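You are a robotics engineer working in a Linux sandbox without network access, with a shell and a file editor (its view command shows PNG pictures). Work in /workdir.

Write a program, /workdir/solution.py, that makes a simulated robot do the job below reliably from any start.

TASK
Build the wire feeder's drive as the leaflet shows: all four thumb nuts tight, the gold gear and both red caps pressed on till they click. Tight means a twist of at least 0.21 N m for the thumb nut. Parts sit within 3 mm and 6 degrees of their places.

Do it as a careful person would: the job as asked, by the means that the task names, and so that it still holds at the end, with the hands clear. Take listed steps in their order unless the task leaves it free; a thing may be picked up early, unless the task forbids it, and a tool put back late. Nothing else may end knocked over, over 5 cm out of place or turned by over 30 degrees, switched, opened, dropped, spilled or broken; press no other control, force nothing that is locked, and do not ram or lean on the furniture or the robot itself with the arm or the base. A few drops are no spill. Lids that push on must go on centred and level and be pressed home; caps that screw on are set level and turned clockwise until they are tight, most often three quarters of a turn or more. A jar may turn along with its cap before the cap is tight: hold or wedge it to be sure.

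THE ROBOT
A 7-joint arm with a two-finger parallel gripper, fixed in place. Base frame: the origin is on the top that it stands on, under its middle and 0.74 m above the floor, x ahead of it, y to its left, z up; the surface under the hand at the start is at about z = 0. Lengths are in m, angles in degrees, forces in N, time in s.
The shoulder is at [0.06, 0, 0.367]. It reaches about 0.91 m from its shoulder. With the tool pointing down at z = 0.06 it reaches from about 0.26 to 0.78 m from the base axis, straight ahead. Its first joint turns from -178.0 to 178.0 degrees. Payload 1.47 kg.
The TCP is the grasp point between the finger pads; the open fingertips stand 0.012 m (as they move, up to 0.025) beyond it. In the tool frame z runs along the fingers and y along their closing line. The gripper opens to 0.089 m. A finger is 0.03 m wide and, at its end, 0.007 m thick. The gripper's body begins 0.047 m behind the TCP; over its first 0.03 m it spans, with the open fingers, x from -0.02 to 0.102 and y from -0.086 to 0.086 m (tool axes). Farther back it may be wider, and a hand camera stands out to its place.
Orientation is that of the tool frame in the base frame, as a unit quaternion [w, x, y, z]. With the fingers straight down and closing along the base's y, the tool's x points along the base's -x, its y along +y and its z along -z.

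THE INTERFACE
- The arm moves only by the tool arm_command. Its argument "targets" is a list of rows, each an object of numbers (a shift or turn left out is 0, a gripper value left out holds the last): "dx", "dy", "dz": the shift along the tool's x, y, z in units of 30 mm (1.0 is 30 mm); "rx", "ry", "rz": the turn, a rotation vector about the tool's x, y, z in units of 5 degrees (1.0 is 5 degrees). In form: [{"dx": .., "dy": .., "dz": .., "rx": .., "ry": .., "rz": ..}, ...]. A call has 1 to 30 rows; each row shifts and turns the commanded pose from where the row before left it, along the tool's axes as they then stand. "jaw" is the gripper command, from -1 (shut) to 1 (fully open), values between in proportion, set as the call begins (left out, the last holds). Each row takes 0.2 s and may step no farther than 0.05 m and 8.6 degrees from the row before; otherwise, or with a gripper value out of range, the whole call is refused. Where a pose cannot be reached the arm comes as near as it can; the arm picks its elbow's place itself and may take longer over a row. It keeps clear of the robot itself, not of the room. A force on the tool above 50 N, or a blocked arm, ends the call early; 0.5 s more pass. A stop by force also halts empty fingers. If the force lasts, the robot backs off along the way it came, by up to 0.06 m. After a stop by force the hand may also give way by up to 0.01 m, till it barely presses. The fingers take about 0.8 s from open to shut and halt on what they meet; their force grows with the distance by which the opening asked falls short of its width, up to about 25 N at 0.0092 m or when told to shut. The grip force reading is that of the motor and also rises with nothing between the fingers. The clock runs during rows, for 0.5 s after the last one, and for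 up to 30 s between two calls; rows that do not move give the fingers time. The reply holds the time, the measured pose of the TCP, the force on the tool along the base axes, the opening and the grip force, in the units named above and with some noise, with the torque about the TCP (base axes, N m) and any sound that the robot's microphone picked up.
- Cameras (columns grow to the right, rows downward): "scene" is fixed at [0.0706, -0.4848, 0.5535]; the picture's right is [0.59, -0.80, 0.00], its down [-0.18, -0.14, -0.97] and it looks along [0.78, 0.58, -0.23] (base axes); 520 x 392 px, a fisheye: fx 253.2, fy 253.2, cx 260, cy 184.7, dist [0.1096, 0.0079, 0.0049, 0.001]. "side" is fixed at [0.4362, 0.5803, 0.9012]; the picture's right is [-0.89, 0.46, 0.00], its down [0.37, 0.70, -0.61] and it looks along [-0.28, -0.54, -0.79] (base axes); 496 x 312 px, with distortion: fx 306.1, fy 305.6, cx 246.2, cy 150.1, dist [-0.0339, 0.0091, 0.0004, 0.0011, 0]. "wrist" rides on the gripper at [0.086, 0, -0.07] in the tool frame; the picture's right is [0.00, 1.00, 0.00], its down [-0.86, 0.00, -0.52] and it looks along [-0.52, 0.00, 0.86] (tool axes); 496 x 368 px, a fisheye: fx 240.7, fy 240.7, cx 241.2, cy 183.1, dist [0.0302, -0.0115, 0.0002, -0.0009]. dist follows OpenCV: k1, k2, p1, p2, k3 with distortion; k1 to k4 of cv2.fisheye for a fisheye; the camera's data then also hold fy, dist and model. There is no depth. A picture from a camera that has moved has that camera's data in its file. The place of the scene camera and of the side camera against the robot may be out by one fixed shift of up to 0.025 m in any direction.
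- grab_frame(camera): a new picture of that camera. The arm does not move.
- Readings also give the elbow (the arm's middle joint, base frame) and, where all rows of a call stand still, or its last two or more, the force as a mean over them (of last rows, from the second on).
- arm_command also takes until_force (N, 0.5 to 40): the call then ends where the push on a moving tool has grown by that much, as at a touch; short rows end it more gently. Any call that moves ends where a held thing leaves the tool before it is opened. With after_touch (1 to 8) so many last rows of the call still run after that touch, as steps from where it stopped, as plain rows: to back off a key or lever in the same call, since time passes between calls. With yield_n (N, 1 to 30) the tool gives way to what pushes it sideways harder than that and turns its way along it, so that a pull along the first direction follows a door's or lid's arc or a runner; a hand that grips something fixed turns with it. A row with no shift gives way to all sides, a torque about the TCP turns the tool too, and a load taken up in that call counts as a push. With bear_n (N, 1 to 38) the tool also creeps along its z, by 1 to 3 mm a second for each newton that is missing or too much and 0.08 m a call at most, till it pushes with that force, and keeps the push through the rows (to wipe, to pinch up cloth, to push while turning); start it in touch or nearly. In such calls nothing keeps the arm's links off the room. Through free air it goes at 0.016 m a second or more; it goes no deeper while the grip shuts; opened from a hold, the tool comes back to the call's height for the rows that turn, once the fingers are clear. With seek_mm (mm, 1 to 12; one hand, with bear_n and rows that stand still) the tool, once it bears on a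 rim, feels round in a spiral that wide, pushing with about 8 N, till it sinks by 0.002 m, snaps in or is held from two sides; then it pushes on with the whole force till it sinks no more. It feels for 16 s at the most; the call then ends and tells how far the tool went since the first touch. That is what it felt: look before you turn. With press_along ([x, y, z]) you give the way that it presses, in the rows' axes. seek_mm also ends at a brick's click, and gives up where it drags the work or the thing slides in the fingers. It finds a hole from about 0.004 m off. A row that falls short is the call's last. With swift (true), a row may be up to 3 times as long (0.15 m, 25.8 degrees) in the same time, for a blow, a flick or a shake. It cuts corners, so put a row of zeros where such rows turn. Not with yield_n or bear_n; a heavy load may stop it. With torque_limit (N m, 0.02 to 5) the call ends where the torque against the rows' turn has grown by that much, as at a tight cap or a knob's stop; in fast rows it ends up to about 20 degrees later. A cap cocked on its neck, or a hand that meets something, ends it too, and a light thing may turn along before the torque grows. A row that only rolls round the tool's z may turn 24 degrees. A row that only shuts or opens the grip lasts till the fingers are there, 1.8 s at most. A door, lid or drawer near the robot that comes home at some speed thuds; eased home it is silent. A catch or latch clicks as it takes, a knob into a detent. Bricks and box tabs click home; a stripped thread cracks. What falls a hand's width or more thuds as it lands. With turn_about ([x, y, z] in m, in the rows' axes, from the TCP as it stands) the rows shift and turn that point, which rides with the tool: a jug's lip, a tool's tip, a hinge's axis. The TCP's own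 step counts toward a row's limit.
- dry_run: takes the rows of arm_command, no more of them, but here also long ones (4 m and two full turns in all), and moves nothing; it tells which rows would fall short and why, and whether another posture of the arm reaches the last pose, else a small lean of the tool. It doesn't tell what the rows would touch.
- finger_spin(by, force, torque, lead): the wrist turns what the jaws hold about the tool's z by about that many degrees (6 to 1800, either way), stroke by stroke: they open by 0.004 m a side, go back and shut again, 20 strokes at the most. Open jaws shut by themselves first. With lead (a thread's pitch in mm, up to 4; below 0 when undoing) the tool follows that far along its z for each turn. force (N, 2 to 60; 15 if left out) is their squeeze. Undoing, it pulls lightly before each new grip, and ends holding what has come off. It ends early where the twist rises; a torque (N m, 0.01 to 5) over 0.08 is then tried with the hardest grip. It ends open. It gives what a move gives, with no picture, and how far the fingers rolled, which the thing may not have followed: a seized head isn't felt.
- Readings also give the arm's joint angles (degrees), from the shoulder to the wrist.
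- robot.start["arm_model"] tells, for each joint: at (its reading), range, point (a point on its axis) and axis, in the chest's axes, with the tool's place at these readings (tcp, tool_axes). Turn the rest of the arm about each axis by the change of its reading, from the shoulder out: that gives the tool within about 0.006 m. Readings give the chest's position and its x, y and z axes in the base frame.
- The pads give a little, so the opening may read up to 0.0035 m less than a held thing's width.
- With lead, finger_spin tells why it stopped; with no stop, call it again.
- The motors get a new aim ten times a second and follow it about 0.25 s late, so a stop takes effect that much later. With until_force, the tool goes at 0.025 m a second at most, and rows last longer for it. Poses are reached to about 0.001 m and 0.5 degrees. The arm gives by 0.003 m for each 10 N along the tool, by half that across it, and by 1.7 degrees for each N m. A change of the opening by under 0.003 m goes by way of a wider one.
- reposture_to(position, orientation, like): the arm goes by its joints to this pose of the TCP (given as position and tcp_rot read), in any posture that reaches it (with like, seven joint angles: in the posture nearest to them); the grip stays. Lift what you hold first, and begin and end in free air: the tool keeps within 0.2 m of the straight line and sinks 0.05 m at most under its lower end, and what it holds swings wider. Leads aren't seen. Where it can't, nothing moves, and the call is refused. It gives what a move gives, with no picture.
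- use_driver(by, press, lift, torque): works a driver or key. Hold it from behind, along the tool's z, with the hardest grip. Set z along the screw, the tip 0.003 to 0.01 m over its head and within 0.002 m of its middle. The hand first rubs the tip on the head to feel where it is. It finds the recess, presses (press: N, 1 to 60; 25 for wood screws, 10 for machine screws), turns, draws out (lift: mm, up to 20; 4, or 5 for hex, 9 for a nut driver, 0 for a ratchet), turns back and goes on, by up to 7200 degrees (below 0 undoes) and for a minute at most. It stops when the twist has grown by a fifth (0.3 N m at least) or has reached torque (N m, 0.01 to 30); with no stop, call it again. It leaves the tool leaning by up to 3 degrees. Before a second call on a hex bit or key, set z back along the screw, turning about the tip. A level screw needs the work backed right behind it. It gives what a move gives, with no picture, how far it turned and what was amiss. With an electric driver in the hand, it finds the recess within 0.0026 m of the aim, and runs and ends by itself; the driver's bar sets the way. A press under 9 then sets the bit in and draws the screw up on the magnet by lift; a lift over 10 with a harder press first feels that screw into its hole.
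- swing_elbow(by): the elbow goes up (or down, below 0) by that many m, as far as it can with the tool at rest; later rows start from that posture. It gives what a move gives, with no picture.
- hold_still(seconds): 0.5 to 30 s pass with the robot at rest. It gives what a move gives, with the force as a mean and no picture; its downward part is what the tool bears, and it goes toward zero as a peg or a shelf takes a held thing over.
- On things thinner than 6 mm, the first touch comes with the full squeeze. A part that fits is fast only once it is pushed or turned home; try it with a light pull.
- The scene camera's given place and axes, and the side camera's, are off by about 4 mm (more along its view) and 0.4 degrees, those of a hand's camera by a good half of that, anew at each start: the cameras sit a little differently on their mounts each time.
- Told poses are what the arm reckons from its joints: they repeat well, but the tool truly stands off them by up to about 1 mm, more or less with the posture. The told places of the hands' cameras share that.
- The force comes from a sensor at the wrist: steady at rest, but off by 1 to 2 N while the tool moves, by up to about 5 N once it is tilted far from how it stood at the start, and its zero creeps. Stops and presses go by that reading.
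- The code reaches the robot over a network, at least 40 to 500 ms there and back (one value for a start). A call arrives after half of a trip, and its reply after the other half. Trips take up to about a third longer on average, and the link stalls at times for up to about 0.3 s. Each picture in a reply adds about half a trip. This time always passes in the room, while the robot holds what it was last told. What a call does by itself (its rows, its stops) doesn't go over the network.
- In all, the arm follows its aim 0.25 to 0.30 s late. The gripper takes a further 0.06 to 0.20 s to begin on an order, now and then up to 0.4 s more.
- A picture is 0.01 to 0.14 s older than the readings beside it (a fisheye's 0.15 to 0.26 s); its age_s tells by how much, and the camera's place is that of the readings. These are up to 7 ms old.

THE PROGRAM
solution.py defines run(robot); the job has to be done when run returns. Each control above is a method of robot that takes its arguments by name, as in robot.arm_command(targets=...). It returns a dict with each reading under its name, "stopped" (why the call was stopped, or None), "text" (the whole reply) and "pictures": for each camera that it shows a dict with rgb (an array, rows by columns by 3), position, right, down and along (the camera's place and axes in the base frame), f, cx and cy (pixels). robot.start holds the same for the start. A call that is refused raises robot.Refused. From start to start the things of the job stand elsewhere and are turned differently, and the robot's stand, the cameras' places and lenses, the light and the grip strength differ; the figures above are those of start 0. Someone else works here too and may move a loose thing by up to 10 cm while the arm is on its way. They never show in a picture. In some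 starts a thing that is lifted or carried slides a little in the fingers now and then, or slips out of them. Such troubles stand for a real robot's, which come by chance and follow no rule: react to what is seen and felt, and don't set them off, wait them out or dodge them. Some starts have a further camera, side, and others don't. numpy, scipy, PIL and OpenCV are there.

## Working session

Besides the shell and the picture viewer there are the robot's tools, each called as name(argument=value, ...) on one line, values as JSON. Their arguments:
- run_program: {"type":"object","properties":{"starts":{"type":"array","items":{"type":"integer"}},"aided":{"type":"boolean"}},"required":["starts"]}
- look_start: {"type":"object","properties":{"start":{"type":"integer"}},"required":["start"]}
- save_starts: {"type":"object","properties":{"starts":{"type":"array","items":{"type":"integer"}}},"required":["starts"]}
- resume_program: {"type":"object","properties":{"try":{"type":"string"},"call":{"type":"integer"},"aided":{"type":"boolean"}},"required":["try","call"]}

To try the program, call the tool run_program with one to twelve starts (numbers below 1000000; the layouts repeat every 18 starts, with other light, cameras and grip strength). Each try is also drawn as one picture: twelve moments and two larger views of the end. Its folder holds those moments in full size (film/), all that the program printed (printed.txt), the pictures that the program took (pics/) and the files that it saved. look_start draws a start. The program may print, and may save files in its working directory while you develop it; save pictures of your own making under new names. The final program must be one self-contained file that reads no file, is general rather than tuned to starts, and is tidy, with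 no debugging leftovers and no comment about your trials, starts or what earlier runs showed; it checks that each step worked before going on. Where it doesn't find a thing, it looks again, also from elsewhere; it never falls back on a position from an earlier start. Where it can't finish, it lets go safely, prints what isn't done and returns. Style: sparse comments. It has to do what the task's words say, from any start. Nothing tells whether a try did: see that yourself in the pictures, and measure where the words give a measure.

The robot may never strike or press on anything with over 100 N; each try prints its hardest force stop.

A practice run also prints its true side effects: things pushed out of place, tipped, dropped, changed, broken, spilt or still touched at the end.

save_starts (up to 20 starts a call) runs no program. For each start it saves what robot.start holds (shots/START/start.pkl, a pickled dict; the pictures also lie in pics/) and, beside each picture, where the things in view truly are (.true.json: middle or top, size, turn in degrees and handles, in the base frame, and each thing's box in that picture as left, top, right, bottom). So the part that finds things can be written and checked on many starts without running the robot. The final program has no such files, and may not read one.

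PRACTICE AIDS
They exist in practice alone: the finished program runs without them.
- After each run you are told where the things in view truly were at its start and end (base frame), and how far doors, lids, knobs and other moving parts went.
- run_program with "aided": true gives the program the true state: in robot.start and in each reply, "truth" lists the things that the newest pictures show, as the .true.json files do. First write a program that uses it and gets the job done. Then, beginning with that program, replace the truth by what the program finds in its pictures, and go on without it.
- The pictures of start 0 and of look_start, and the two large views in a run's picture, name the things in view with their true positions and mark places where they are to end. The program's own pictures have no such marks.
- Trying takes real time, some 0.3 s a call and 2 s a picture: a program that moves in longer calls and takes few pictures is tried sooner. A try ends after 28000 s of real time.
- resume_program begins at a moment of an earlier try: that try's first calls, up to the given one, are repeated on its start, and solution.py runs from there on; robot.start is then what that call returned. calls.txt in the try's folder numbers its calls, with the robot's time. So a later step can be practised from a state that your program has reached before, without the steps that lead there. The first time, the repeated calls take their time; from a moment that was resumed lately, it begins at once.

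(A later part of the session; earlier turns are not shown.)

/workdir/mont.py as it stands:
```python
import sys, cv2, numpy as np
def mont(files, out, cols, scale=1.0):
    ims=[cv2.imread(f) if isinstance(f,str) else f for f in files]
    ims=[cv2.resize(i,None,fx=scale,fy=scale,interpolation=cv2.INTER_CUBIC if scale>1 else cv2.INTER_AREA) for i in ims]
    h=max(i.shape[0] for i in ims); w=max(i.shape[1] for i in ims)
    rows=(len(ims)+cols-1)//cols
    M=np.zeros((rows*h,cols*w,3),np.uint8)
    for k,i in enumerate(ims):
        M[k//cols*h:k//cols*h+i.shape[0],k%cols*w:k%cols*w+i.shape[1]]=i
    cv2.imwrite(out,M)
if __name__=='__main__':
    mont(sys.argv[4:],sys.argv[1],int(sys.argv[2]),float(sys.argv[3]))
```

View /workdir/pics/m_side.png

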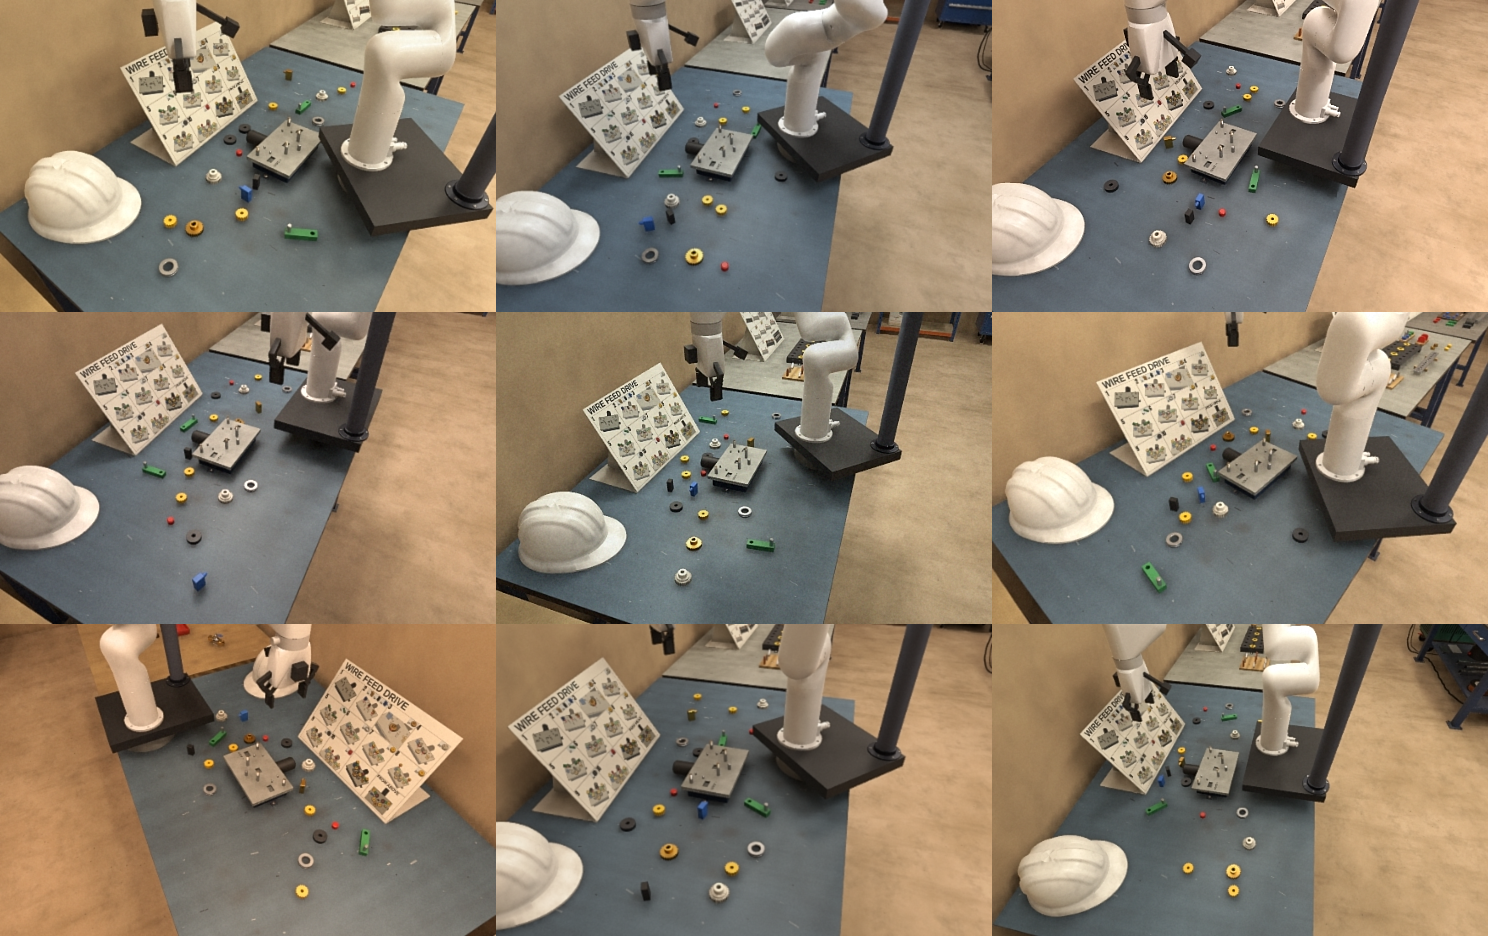

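View /workdir/pics/m_scene.png

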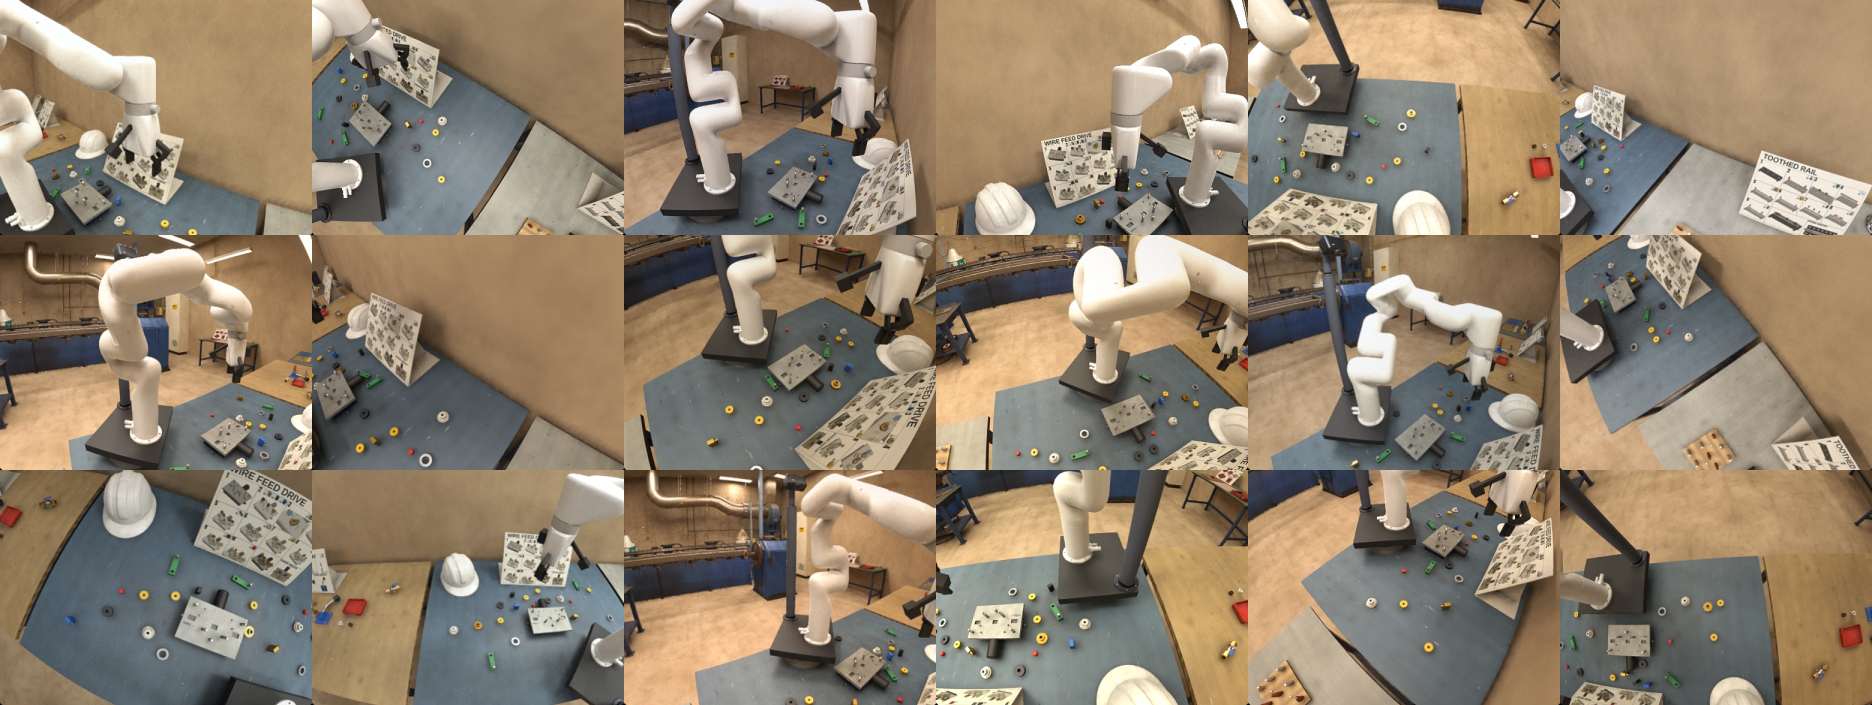

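```bash
mkdir -p /workdir/dev; cd /workdir; cat > dev/x_base.py <<'E'
import numpy as np, cv2, pickle, time
from scipy.spatial.transform import Rotation as Rot

def q2R(q): return Rot.from_quat([q[1],q[2],q[3],q[0]]).as_matrix()
def Rz(a): return Rot.from_euler('z',a,degrees=True).as_matrix()
def Ry(a): return Rot.from_euler('y',a,degrees=True).as_matrix()
def Rx(a): return Rot.from_euler('x',a,degrees=True).as_matrix()
DOWN=np.diag([-1.,1,-1])
def down(yaw,pitch=0): return Rz(yaw)@Ry(-pitch)@DOWN

class Cam:
    def __init__(s,p):
        s.rgb=p.get('rgb'); s.p=np.array(p['position'],float)
        s.R=np.array([p['right'],p['down'],p['along']],float).T
        u,_,vt=np.linalg.svd(s.R); s.R=u@vt
        s.f=np.array([p['f'],p.get('fy',p['f'])]); s.c=np.array([p['cx'],p['cy']]); s.k=np.array(p['dist'],float); s.model=p['model']
    def proj(s,P):
        X=(np.asarray(P,float)-s.p)@s.R
        if s.model=='fisheye':
            r=np.hypot(X[...,0],X[...,1])+1e-12; t=np.arctan2(r,X[...,2]); t2=t*t;k=s.k
            d=t*(1+t2*(k[0]+t2*(k[1]+t2*(k[2]+t2*k[3]))))
            return X[...,:2]*(d/r)[...,None]*s.f+s.c
        x=X[...,:2]/X[...,2:]; r2=(x*x).sum(-1,keepdims=True)
        return x*(1+s.k[0]*r2+s.k[1]*r2*r2)*s.f+s.c
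    def ray(s,uv):
        x=(np.asarray(uv,float)-s.c)/s.f; d=np.linalg.norm(x,axis=-1)+1e-12;k=s.k
        if s.model=='fisheye':
            t=d.copy()
            for _ in range(8):
                t2=t*t; t=d/(1+t2*(k[0]+t2*(k[1]+t2*(k[2]+t2*k[3]))))
        else:
            r=d.copy()
            for _ in range(8): r=d/(1+k[0]*r*r+k[1]*r**4)
            t=np.arctan(r)
        v=np.concatenate([x*(np.sin(t)/d)[...,None],np.cos(t)[...,None]],-1)
        return v@s.R.T
    def hit(s,uv,z):
        v=s.ray(uv); return s.p+v*((z-s.p[2])/v[...,2])[...,None]

def tri(obs):
    A=np.zeros((3,3));b=np.zeros(3)
    for c,uv in obs:
        v=c.ray(uv);M=np.eye(3)-np.outer(v,v);A+=M;b+=M@c.p
    return np.linalg.solve(A,b)

class Arm:
    def __init__(s,robot):
        s.r=robot; s.take(robot.start); s.cp=s.p.copy(); s.cR=s.R.copy(); s.log=[]
    def take(s,o):
        s.o=o; s.p=np.array(o['position'],float); s.R=q2R(o['tcp_rot']); return o
    def rows(s,p0,R0,p1,R1,step=0.04,turn=8):
        rv=Rot.from_matrix(R0.T@R1).as_rotvec(degrees=True)
        n=max(1,int(np.ceil(max(np.linalg.norm(p1-p0)/step,np.linalg.norm(rv)/turn))))
        out=[];R=R0
        for i in range(n):
            d=R.T@(p1-p0)/n/0.03
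            out.append(dict(dx=d[0],dy=d[1],dz=d[2],rx=rv[0]/n/5,ry=rv[1]/n/5,rz=rv[2]/n/5))
            R=R@Rot.from_rotvec(rv/n,degrees=True).as_matrix()
        return [{k:float(v) for k,v in r.items()} for r in out]
    def go(s,p,R=None,step=0.04,**kw):
        p=np.array(p,float); R=s.cR if R is None else R
        rows=s.rows(s.p,s.R,p,R,step)
        for i in range(0,len(rows),30):
            s.take(s.r.arm_command(targets=rows[i:i+30],**kw))
        s.cp=p;s.cR=R
        print('go',p.round(4),'err mm',((s.p-p)*1e3).round(1),'deg',Rot.from_matrix(R.T@s.R).as_rotvec(degrees=True).round(2),s.o['stopped'],s.o['joint angles'],s.o['time_s'])
        return s.o
    def pic(s,tag=''):
        o=s.r.grab_frame(camera='wrist'); p=o['pictures']['wrist']
        s.log.append(dict(tag=tag,pic=p,o={k:v for k,v in o.items() if k!='pictures'},p=s.p,R=s.R))
        return Cam(p)
    def save(s): pickle.dump(s.log,open('log.pkl','wb'))
E
cat > dev/t1.py <<'E'
import sys; sys.path.insert(0,'dev')
from x_base import *
d=pickle.load(open('shots/0/start.pkl','rb'))
w=Cam(d['pictures']['wrist']); s=Cam(d['pictures']['side']); c=Cam(d['pictures']['scene'])
print(w.hit([248,189],0),w.hit([437,181],0), s.hit([177,242],0))
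print(tri([(s,(56,110)),(c,(305,230))]),tri([(s,(87,231)),(c,(198,204))]))
E
python3 dev/t1.py
```

```text
[ 0.48691945 -0.2410333   0.        ] [0.46806649 0.19079025 0.        ] [0.46521804 0.18288111 0.        ]
[ 0.63324642 -0.21582174  0.2861779 ] [0.6199959  0.1962901  0.28266432]
```

```bash
cd /workdir; cat dev/x_base.py > solution.py; cat >> solution.py <<'E'
CAM=np.array([0.086,0,-0.07])
def run(robot):
    a=Arm(robot)
    print(robot.start.get('truth'))
    o=np.array([0.476,-0.025,0]); up=np.array([0.15,0.006,0.285]); up/=np.linalg.norm(up); lat=np.array([-0.04,1,0]); lat/=np.linalg.norm(lat)
    n=np.cross(up,lat); print(n)
    R=down(2,31)
    a.go([0.33,-0.2,0.3],R)
    print(a.o['text']); print(a.o.keys(), a.o['pictures'].keys())
    for j,v in enumerate([0.22,0.14,0.06]):
        for u in [-0.155,-0.05,0.05,0.155][::1 if j%2==0 else -1]:
            c=o+up*v+lat*u+n*0.165
            a.go(c-R@CAM,R); a.pic('leaf')
    a.go([0.33,0,0.2],down(0))
    a.pic('plate')
    a.save()
E
```

```text
(no output)
```

run_program(starts=[0], aided=true)

```text
start 0: the program ran to its end; ended at 18 s after 27 calls; force stops 0; side effects: none; picture: runs/003_start0/film.png
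truly, at the start (base frame, m): inlet guide middle [0.357, -0.084, 0.02], turned -138.0 degrees; middle guide middle [0.067, 0.405, 0.02], turned -7.0 degrees; outlet guide middle [0.272, -0.227, 0.02], turned -57.0 degrees; roll gear middle [0.316, 0.267, 0.014], turned 176.0 degrees; grooved roll middle [0.326, 0.182, 0.006], turned 101.0 degrees; pressure arm middle [0.397, 0.245, 0.019], turned -121.0 degrees; pressure roll middle [0.386, 0.099, 0.006], turned 180.0 degrees; roll gear middle [0.298, -0.155, 0.014], turned 121.0 degrees; grooved roll middle [0.116, -0.352, 0.006], turned 38.0 degrees; pressure arm middle [0.173, 0.183, 0.019], turned -142.0 degrees; pressure roll middle [0.28, -0.326, 0.006], turned 127.0 degrees; drive gear middle [0.23, 0.327, 0.012], turned 43.0 degrees; roll cap middle [0.246, 0.405, 0.008], turned -13.0 degrees; thumb nut middle [0.334, 0.353, 0.009], turned 176.0 degrees; thumb nut middle [0.056, 0.298, 0.009], turned 131.0 degrees; roll cap middle [0.172, -0.365, 0.008], turned -9.0 degrees
truly, at the end (base frame, m): inlet guide middle [0.357, -0.084, 0.02], turned -138.0 degrees; middle guide middle [0.067, 0.405, 0.02], turned -7.0 degrees; outlet guide middle [0.272, -0.227, 0.02], turned -57.0 degrees; roll gear middle [0.316, 0.267, 0.014], turned 176.0 degrees; grooved roll middle [0.326, 0.182, 0.006], turned 101.0 degrees; pressure arm middle [0.397, 0.245, 0.019], turned -121.0 degrees; pressure roll middle [0.386, 0.099, 0.006], turned 180.0 degrees; roll gear middle [0.298, -0.155, 0.014], turned 121.0 degrees; grooved roll middle [0.116, -0.352, 0.006], turned 38.0 degrees; pressure arm middle [0.173, 0.183, 0.019], turned -142.0 degrees; pressure roll middle [0.28, -0.326, 0.006], turned 127.0 degrees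; drive gear middle [0.23, 0.327, 0.012], turned 43.0 degrees; roll cap middle [0.246, 0.405, 0.008], turned -13.0 degrees; thumb nut middle [0.334, 0.353, 0.009], turned 176.0 degrees; thumb nut middle [0.056, 0.298, 0.009], turned 131.0 degrees; roll cap middle [0.172, -0.365, 0.008], turned -9.0 degrees
0.1] deg [ 0.07  0.01 -0.04] None [-38.4, -40.8, -8.9, 164.3, 28.0, 38.0, 112.2] 1.4
time_s: 1.4
position: [0.3301, -0.2003, 0.3001]
tcp_rot: [0.267, -0.017, 0.963, 0.004]
force: [0.0, -0.2, -0.4]
wrist_torque: [0.04, -0.04, 0.02]
finger_gap: 0.0888
gripper_force: 0.1
joint angles: [-38.4, -40.8, -8.9, 164.3, 28.0, 38.0, 112.2]
elbow: [-0.0641, 0.088, 0.6231]
joints allow a turn about the tool's z of: [80.0, -360.0]
chest position: [0.0001, -0.0, 0.3671]
chest axes: [[1.0, 0.0, 0.0], [0.0, 1.0, 0.0], [0.0, 0.0, 1.0]]
dict_keys(['stopped', 'text', 'time_s', 'position', 'tcp_rot', 'force', 'wrist_torque', 'finger_gap', 'gripper_force', 'joint angles', 'elbow', "joints allow a turn about the tool's z of", 'chest position', 'chest axes', 'truth', 'pictures']) dict_keys([])
go [ 0.5485 -0.1778  0.2558] err mm [ 0.7  0.1 -0.1] deg [-0.08  0.15 -0.12] None [-20.0, 2.7, 0.4, 136.5, 43.1, 16.1, 119.1] 3.2
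go [ 0.5443 -0.0729  0.2558] err mm [-0.2  0.7 -0.2] deg [-0.12 -0.44  0.13] None [-13.1, -3.0, 7.6, 145.7, 35.0, 7.5, 139.2] 4.7
go [0.5403 0.0271 0.2558] err mm [-1.  -1.3 -0. ] deg [0.38 0.01 0.23] None [-21.3, -5.4, 25.7, 149.7, 6.3, 4.3, 177.2] 6.0
go [0.5361 0.132  0.2558] err mm [ 0.7  0.4 -0.1] deg [0.1  0.01 0.07] None [-64.9, -15.8, 86.5, 144.7, 28.2, 8.2, 176.6] 7.3
go [0.4988 0.1305 0.1851] err mm [-0.5 -0.1  0.7] deg [-0.08  0.15 -0.12] None [-99.3, -12.0, 129.4, 150.8, 48.0, -8.1, 161.7] 8.6
go [0.503  0.0256 0.1851] err mm [ 0.4  0.3 -0.3] deg [ 0.23  0.15 -0.32] None [-160.9, -3.2, 166.5, 157.9, 7.1, -11.8, 176.3] 10.0
go [ 0.507  -0.0744  0.1851] err mm [-3.4 87.7  0.8] deg [ 0.73  0.27 -0.22] None [-171.2, -2.7, 174.6, 157.9, 5.9, -11.4, 175.4] 10.9
go [ 0.5112 -0.1793  0.1851] err mm [ -6.5 188.9   1. ] deg [ 0.87  0.27 -0.14] None [-172.9, -2.9, 175.3, 157.8, 3.9, -11.3, 176.5] 11.8
go [ 0.474  -0.1808  0.1143] err mm [ 30.2 188.3  70.6] deg [ 0.83  0.38 -0.25] None [-174.5, -3.0, 176.5, 157.9, 3.5, -11.6, 176.5] 12.8
go [ 0.4698 -0.0758  0.1143] err mm [33.6 80.6 68.8] deg [ 1.09  0.39 -0.2 ] None [-174.9, -3.3, 176.5, 158.0, 3.1, -11.9, 176.5] 13.7
go [0.4658 0.0241 0.1143] err mm [16.1 -7.1 31.5] deg [ 1.69  0.4  -0.61] None [-170.1, -10.1, 175.6, 161.1, 7.6, -21.8, 175.9] 14.8
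go [0.4616 0.129  0.1143] err mm [  4.  -17.7   7.9] deg [ 1.16  0.53 -0.34] None [-146.2, -17.4, 174.7, 157.8, 31.1, -25.5, 175.3] 16.2
go [0.33 0.   0.2 ] err mm [ 90.3  73.8 -52.5] deg [  0.35 -20.62  -1.5 ] None [-73.2, -10.8, 102.1, 159.7, 64.4, 0.2, 144.8] 18.1
```

```bash
cd /workdir; ls -R runs/003_start0 | head -70; cat runs/003_start0/calls.txt | head; head -c 1500 runs/003_start0/printed.txt
cat > dev/t2.py <<'E'
import sys; sys.path.insert(0,'dev')
from x_base import *
sys.path.insert(0,'.')
from mont import mont
L=pickle.load(open('runs/003_start0/log.pkl','rb'))
mont([l['pic']['rgb'][::-1,::-1,::-1] for l in L[:6]],'pics/a.png',3,1.3)
E
python3 dev/t2.py
```

```text
runs/003_start0:
calls.txt
film
film.png
log.pkl
pics
printed.txt
solution.py

runs/003_start0/film:
00_0s.png
01_0s.png
02_6s.png
03_6s.png
04_6s.png
05_11s.png
06_11s.png
07_16s.png
08_16s.png
09_16s.png
10_18s.png
11_18s.png

runs/003_start0/pics:
000_scene.json
000_scene.png
000_side.json
000_side.png
000_wrist.json
000_wrist.png
003_wrist.json
003_wrist.png
005_wrist.json
005_wrist.png
008_wrist.json
008_wrist.png
010_wrist.json
010_wrist.png
012_wrist.json
012_wrist.png
014_wrist.json
014_wrist.png
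016_wrist.json
016_wrist.png
019_wrist.json
019_wrist.png
021_wrist.json
021_wrist.png
023_wrist.json
023_wrist.png
025_wrist.json
025_wrist.png
028_wrist.json
028_wrist.png
030_wrist.json
030_wrist.png
1 1.4 s arm_command
2 3.2 s arm_command
3 3.3 s grab_frame
4 4.7 s arm_command
5 4.8 s grab_frame
6 6.0 s arm_command
7 6.0 s grab_frame
8 7.3 s arm_command
9 7.4 s grab_frame
10 8.6 s arm_command
[{'name': 'inlet guide', 'centre': [0.357, -0.084, 0.02], 'size': [0.036, 0.014, 0.04], 'yaw': -138.0, 'tilt': 0, 'foot_top_z': [0.0, 0.04]}, {'name': 'middle guide', 'centre': [0.067, 0.405, 0.02], 'size': [0.02, 0.014, 0.04], 'yaw': -7.0, 'tilt': 0, 'foot_top_z': [0.0, 0.04]}, {'name': 'outlet guide', 'centre': [0.272, -0.227, 0.02], 'size': [0.036, 0.014, 0.04], 'yaw': -57.0, 'tilt': 0, 'foot_top_z': [0.0, 0.04]}, {'name': 'roll gear', 'centre': [0.316, 0.267, 0.014], 'size': [0.04, 0.04, 0.028], 'yaw': 176.0, 'tilt': 0, 'foot_top_z': [0.0, 0.028]}, {'name': 'grooved roll', 'centre': [0.326, 0.182, 0.006], 'size': [0.039, 0.039, 0.012], 'yaw': 101.0, 'tilt': 0, 'foot_top_z': [0.0, 0.012]}, {'name': 'pressure arm', 'centre': [0.397, 0.245, 0.019], 'size': [0.074, 0.02, 0.038], 'yaw': -121.0, 'tilt': 0, 'foot_top_z': [0.0, 0.038]}, {'name': 'pressure roll', 'centre': [0.386, 0.099, 0.006], 'size': [0.039, 0.039, 0.012], 'yaw': 180.0, 'tilt': 0, 'foot_top_z': [0.0, 0.012]}, {'name': 'roll gear', 'centre': [0.298, -0.155, 0.014], 'size': [0.04, 0.04, 0.028], 'yaw': 121.0, 'tilt': 0, 'foot_top_z': [0.0, 0.028]}, {'name': 'grooved roll', 'centre': [0.116, -0.352, 0.006], 'size': [0.039, 0.039, 0.012], 'yaw': 38.0, 'tilt': 0, 'foot_top_z': [0.0, 0.012]}, {'name': 'pressure arm', 'centre': [0.173, 0.183, 0.019], 'size': [0.074, 0.02, 0.038], 'yaw': -142.0, 'tilt': 0, 'foot_top_z': [0.0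, 0.038]}, {'name': 'pressure roll', 'centre': [0.28, -0.326, 0.006], 'size': [0.039, 0.039, 0.01
```

View /workdir/pics/a.png

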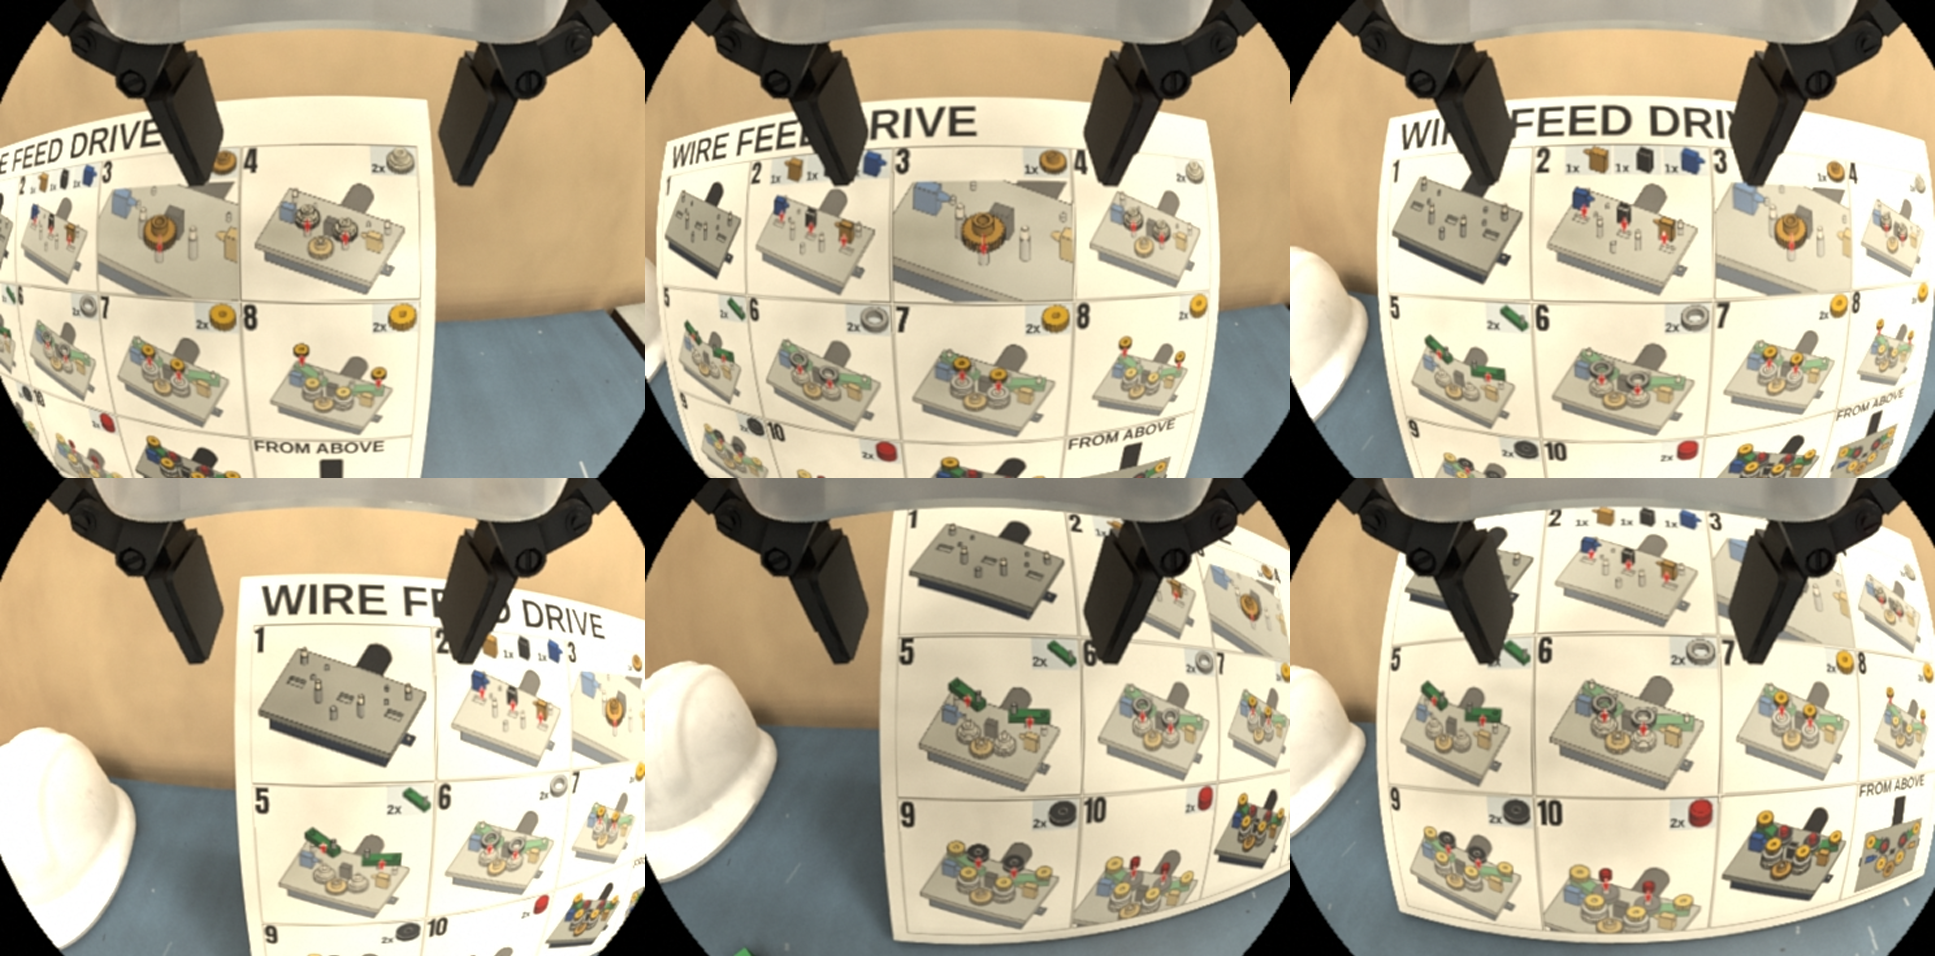

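View /workdir/runs/003_start0/film.png

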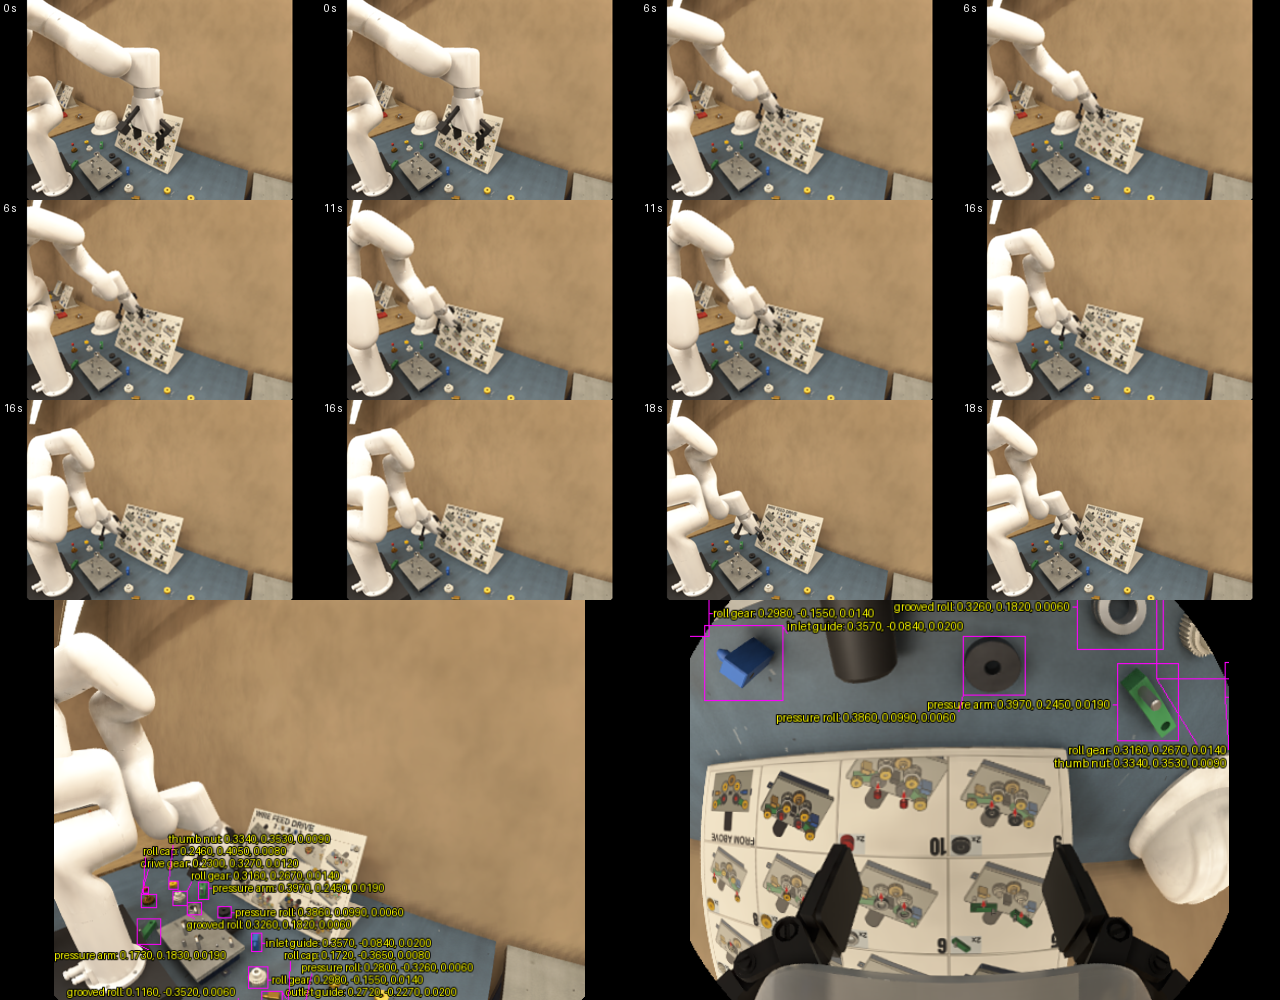

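```bash
cd /workdir; python3 -c "import torch" ; pip list 2>/dev/null; which gcc g++; cat >> dev/x_base.py <<'E'

CAM=np.array([0.086,0,-0.07])
SH=np.array([0.06,0.0])
def wrap(a): return (a+180)%360-180
def azim(p): return np.degrees(np.arctan2(p[1]-SH[1],p[0]-SH[0]))
def tool(yaw,tilt=0):
    # yaw: heading of the camera from the TCP; tilt>0 lowers the camera
    return Rz(yaw)@Ry(tilt)@np.diag([1.,-1,-1])
def split(R):
    z=-R[:,2]; ax=np.cross([0,0,1],z); n=np.linalg.norm(ax)
    rv=ax/max(n,1e-9)*np.arctan2(n,z[2])
    x=Rot.from_rotvec(-rv).apply(R[:,0])
    return np.degrees(np.arctan2(x[1],x[0])),rv
def coords(p,R):
    yaw,rv=split(R); az=azim(p)
    return np.array([az,np.linalg.norm(p[:2]-SH),p[2],wrap(az-yaw),*(Rz(-az)@rv)[:2]])
def uncoords(c):
    p=np.array([SH[0]+c[1]*np.cos(np.radians(c[0])),SH[1]+c[1]*np.sin(np.radians(c[0])),c[2]])
    return p,Rot.from_rotvec(Rz(c[0])@[c[4],c[5],0]).as_matrix()@tool(c[0]-c[3])
def torows(poses):
    rows=[]
    for (p0,R0),(p1,R1) in zip(poses,poses[1:]):
        d=R0.T@(p1-p0)/0.03; rv=Rot.from_matrix(R0.T@R1).as_rotvec(degrees=True)/5
        rows.append(dict(zip(['dx','dy','dz','rx','ry','rz'],map(float,[*d,*rv]))))
    return rows
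def travel(s,p,R,still=0,**kw):
    p=np.array(p,float)
    c0=coords(s.cp,s.cR); c1=coords(p,R)
    q7=s.o['joint angles'][6]; c0[3]=q7+wrap(c0[3]-q7)
    n=1
    while True:
        poses=[uncoords(c0+(c1-c0)*i/n) for i in range(n+1)]
        rows=torows(poses)
        if all(np.linalg.norm([r['dx'],r['dy'],r['dz']])<1.55 and np.linalg.norm([r['rx'],r['ry'],r['rz']])<1.68 for r in rows): break
        n+=1
    rows+=[dict(dx=0.)]*still
    for i in range(0,len(rows),30): s.take(s.r.arm_command(targets=rows[i:i+30],**kw))
    s.cp=p;s.cR=R
    print('tr',p.round(4),'err mm',((s.p-p)*1e3).round(1),'deg',Rot.from_matrix(R.T@s.R).as_rotvec(degrees=True).round(2),s.o['stopped'],s.o['joint angles'],s.o['time_s'])
Arm.travel=travel
E
cat > dev/t1.py <<'E'
import sys; sys.path.insert(0,'dev')
from x_base import *
d=pickle.load(open('shots/0/start.pkl','rb'))
w=Cam(d['pictures']['wrist']); s=Cam(d['pictures']['side']); c=Cam(d['pictures']['scene'])
for a,b in [((435,22),(263,165)),((425,131),(225,179)),((557,61),(301,221)),((543,146),(258,240))]:
    print(tri([(w,np.array(a)/1.2),(s,np.array(b)/1.2)]))
d=pickle.load(open('shots/5/start.pkl','rb'))
w=Cam(d['pictures']['wrist'])
for uv in [(1375,706),(1586,700)]: print(w.hit((np.array(uv)-[1190,442])/1.2,0))
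for uv in [(1414,540),(1572,542),(1421,630),(1564,630)]: print(w.hit((np.array(uv)-[1190,442])/1.2,0.035))
E
python3 dev/t1.py
```

```text
[ 0.19260369 -0.09401883  0.04984928]
[ 0.31814323 -0.09363587  0.05409389]
[0.1844093  0.12749494 0.04042003]
[0.31466623 0.12770497 0.04393133]
[ 5.11067072e-01  1.87422534e-01 -5.55111512e-17]
[0.49431566 0.61134704 0.        ]
[0.19263438 0.30987043 0.035     ]
[0.19227999 0.52521006 0.035     ]
[0.32831916 0.3095636  0.035     ]
[0.32700241 0.52896158 0.035     ]Traceback (most recent call last):
  File "<string>", line 1, in <module>
    import torch
ModuleNotFoundError: No module named 'torch'
which: no gcc in (/usr/local/sbin:/usr/local/bin:/usr/sbin:/usr/bin:/sbin:/bin)
which: no g++ in (/usr/local/sbin:/usr/local/bin:/usr/sbin:/usr/bin:/sbin:/bin)
```

```bash
cd /workdir; cat dev/x_base.py > solution.py; cat >> solution.py <<'E'
def run(robot):
    a=Arm(robot)
    t0=time.time()
    T=robot.start['truth']
    c=np.array([0.253,0.017,0])
    a.travel([0.33,0,0.25],tool(0)); a.pic('plate')
    for yaw in [0,60,120,0,-60,-120]:
        a.travel(c+[0.01,0,0.16],tool(yaw),still=2); a.pic('plate')
    for yaw in [-135,-90,-45,0,45,90,135]:
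        a.travel(c+[0.0,0,0.115]-Rz(yaw)@[0.02,0,0],tool(yaw),still=2); a.pic('plate')
    for i in range(3):
        o=robot.arm_command(targets=[dict(dx=0)]*2); print(o['position'],o['tcp_rot'])
    seen=set()
    for t in sorted(T,key=lambda t:-azim(t['centre'])):
        if t['name'] in seen: continue
        p=np.array(t['centre'])
        if np.linalg.norm(p[:2]-SH)<0.27: continue
        seen.add(t['name']); p[2]=0
        az=azim(p)
        a.travel([*a.cp[:2],0.15],a.cR)
        a.travel([*p[:2],0.15],tool(az+135))
        for rel in [135,45,-45,-135]:
            yaw=az+rel
            a.travel(p+[0,0,0.06]-Rz(yaw)@[0.05,0,0],tool(yaw,8),still=1); a.pic(t['name']); a.log[-1]['t']=t
    a.save()
    print(time.time()-t0)
E
```

```text
(no output)
```

run_program(starts=[0], aided=true)

```text
start 0: the program ran to its end; ended at 226 s after 137 calls; force stops 4, the hardest at 65 N; side effects: none; picture: runs/004_start0/film.png
truly, at the start (base frame, m): inlet guide middle [0.357, -0.084, 0.02], turned -138.0 degrees; middle guide middle [0.067, 0.405, 0.02], turned -7.0 degrees; outlet guide middle [0.272, -0.227, 0.02], turned -57.0 degrees; roll gear middle [0.316, 0.267, 0.014], turned 176.0 degrees; grooved roll middle [0.326, 0.182, 0.006], turned 101.0 degrees; pressure arm middle [0.397, 0.245, 0.019], turned -121.0 degrees; pressure roll middle [0.386, 0.099, 0.006], turned 180.0 degrees; roll gear middle [0.298, -0.155, 0.014], turned 121.0 degrees; grooved roll middle [0.116, -0.352, 0.006], turned 38.0 degrees; pressure arm middle [0.173, 0.183, 0.019], turned -142.0 degrees; pressure roll middle [0.28, -0.326, 0.006], turned 127.0 degrees; drive gear middle [0.23, 0.327, 0.012], turned 43.0 degrees; roll cap middle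 [0.246, 0.405, 0.008], turned -13.0 degrees; thumb nut middle [0.334, 0.353, 0.009], turned 176.0 degrees; thumb nut middle [0.056, 0.298, 0.009], turned 131.0 degrees; roll cap middle [0.172, -0.365, 0.008], turned -9.0 degrees
truly, at the end (base frame, m): inlet guide middle [0.346, -0.087, 0.02], turned -144.0 degrees; middle guide middle [0.07, 0.425, 0.007], turned -7.0 degrees; outlet guide middle [0.272, -0.227, 0.02], turned -57.0 degrees; roll gear middle [0.311, 0.27, 0.014], turned 171.0 degrees; grooved roll middle [0.326, 0.182, 0.006], turned 101.0 degrees; pressure arm middle [0.5, 0.207, 0.019], turned 153.0 degrees; pressure roll middle [0.378, 0.097, 0.006], turned 173.0 degrees; roll gear middle [0.298, -0.155, 0.014], turned 121.0 degrees; grooved roll middle [0.116, -0.352, 0.006], turned 38.0 degrees; pressure arm middle [0.173, 0.183, 0.019], turned -142.0 degrees; pressure roll middle [0.28, -0.326, 0.006], turned 127.0 degrees; drive gear middle [0.23, 0.327, 0.012], turned 43.0 degrees; roll cap middle [0.159, 0.393, 0.008], turned -23.0 degrees; thumb nut middle [0.239, 0.471, 0.014], turned 102.0 degrees; thumb nut middle [0.056, 0.298, 0.009], turned 131.0 degrees; roll cap middle [0.172, -0.365, 0.008], turned -9.0 degrees
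.386 0.099 0.15 ] err mm [ 78.7 -33.7 -18.3] deg [ 4.92  2.67 -4.07] None [111.7, -79.2, -91.3, 130.0, -80.0, 87.1, -95.1] 177.3
tr [0.4301 0.0754 0.06  ] err mm [ 69.6 -18.1  27.3] deg [ 0.74  2.51 -5.3 ] stopped in row 4: the force on the tool passed its limit at 56 N (the readings are from after the stop); the commanded pose is now the measured one [111.6, -81.2, -98.5, 130.2, -94.3, 78.8, -94.9] 178.7
tr [0.3624 0.0549 0.06  ] err mm [ 71.5 -24.7  31.2] deg [ 2.   -1.97 -5.14] None [107.9, -77.7, -97.1, 134.8, -84.3, 86.4, -5.8] 181.8
tr [0.3419 0.1226 0.06  ] err mm [ 66.3 -26.4  32.4] deg [-2.94 -2.47 -4.48] None [110.7, -78.3, -98.3, 135.8, -76.8, 78.5, 86.4] 184.9
tr [0.4096 0.1431 0.06  ] err mm [ 64.  -21.6  28.5] deg [-3.06  2.07 -4.61] None [118.9, -63.3, -107.4, 131.7, -76.1, 54.2, 175.0] 188.1
tr [0.4096 0.1431 0.15  ] err mm [ 68.5 -20.1  28.7] deg [-2.96  1.88 -4.78] None [112.3, -58.9, -92.7, 131.7, -63.6, 62.2, 170.4] 189.2
tr [ 0.357 -0.084  0.15 ] err mm [ 89.2 -22.9  32.9] deg [ 2.8   1.15 -4.94] None [83.6, -83.1, -81.6, 132.6, -77.8, 94.2, -87.3] 195.6
tr [ 0.3814 -0.1276  0.06  ] err mm [ 87.9 -22.6  31.7] deg [ 2.27  1.13 -5.15] None [83.8, -85.6, -95.7, 131.7, -97.1, 85.9, -88.2] 197.0
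tr [ 0.3134 -0.1084  0.06  ] err mm [ 87.1 -28.2  35.7] deg [ 0.48 -2.94 -5.06] None [80.0, -84.3, -94.1, 136.3, -87.4, 93.9, 1.8] 200.1
tr [ 0.3326 -0.0404  0.06  ] err mm [ 80.4 -27.   34.2] deg [-3.82 -1.14 -4.61] None [82.5, -88.4, -94.9, 136.8, -83.0, 87.7, 94.7] 203.2
tr [ 0.4006 -0.0596  0.06  ] err mm [ 81.9 -21.   30.1] deg [-1.98  2.94 -4.77] None [129.4, -24.7, -145.7, 138.3, -25.2, 20.7, 150.5] 207.5
tr [ 0.4006 -0.0596  0.15  ] err mm [ 86.7 -20.4  29.9] deg [-1.84  2.86 -4.78] None [114.4, -9.9, -127.0, 137.8, -5.8, 33.7, 137.5] 208.6
tr [ 0.272 -0.227  0.15 ] err mm [102.3 -30.3  39.5] deg [ 3.07 -0.38 -5.12] None [57.5, -34.0, -93.5, 135.7, -46.1, 55.0, -97.6] 215.0
tr [ 0.2703 -0.277   0.06  ] err mm [101.8 -31.3  38.6] deg [ 2.56 -0.65 -5.38] None [76.1, -38.6, -120.0, 132.7, -68.8, 43.9, -85.7] 216.4
tr [ 0.222  -0.2253  0.06  ] err mm [ 97.  -36.1  42. ] deg [-1.45 -3.24 -4.84] None [79.4, -25.6, -124.0, 140.2, -46.9, 43.1, -9.0] 219.6
tr [ 0.2737 -0.177   0.06  ] err mm [ 92.4 -32.2  38.3] deg [-4.01  0.59 -4.44] None [93.4, -21.8, -132.9, 142.1, -23.7, 32.8, 67.9] 222.7
tr [ 0.322  -0.2287  0.06  ] err mm [ 96.5 -27.1  36. ] deg [-0.2   3.18 -4.93] None [117.7, -21.7, -156.6, 138.0, -16.8, 18.9, 152.1] 225.8
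172.73139691352844
```

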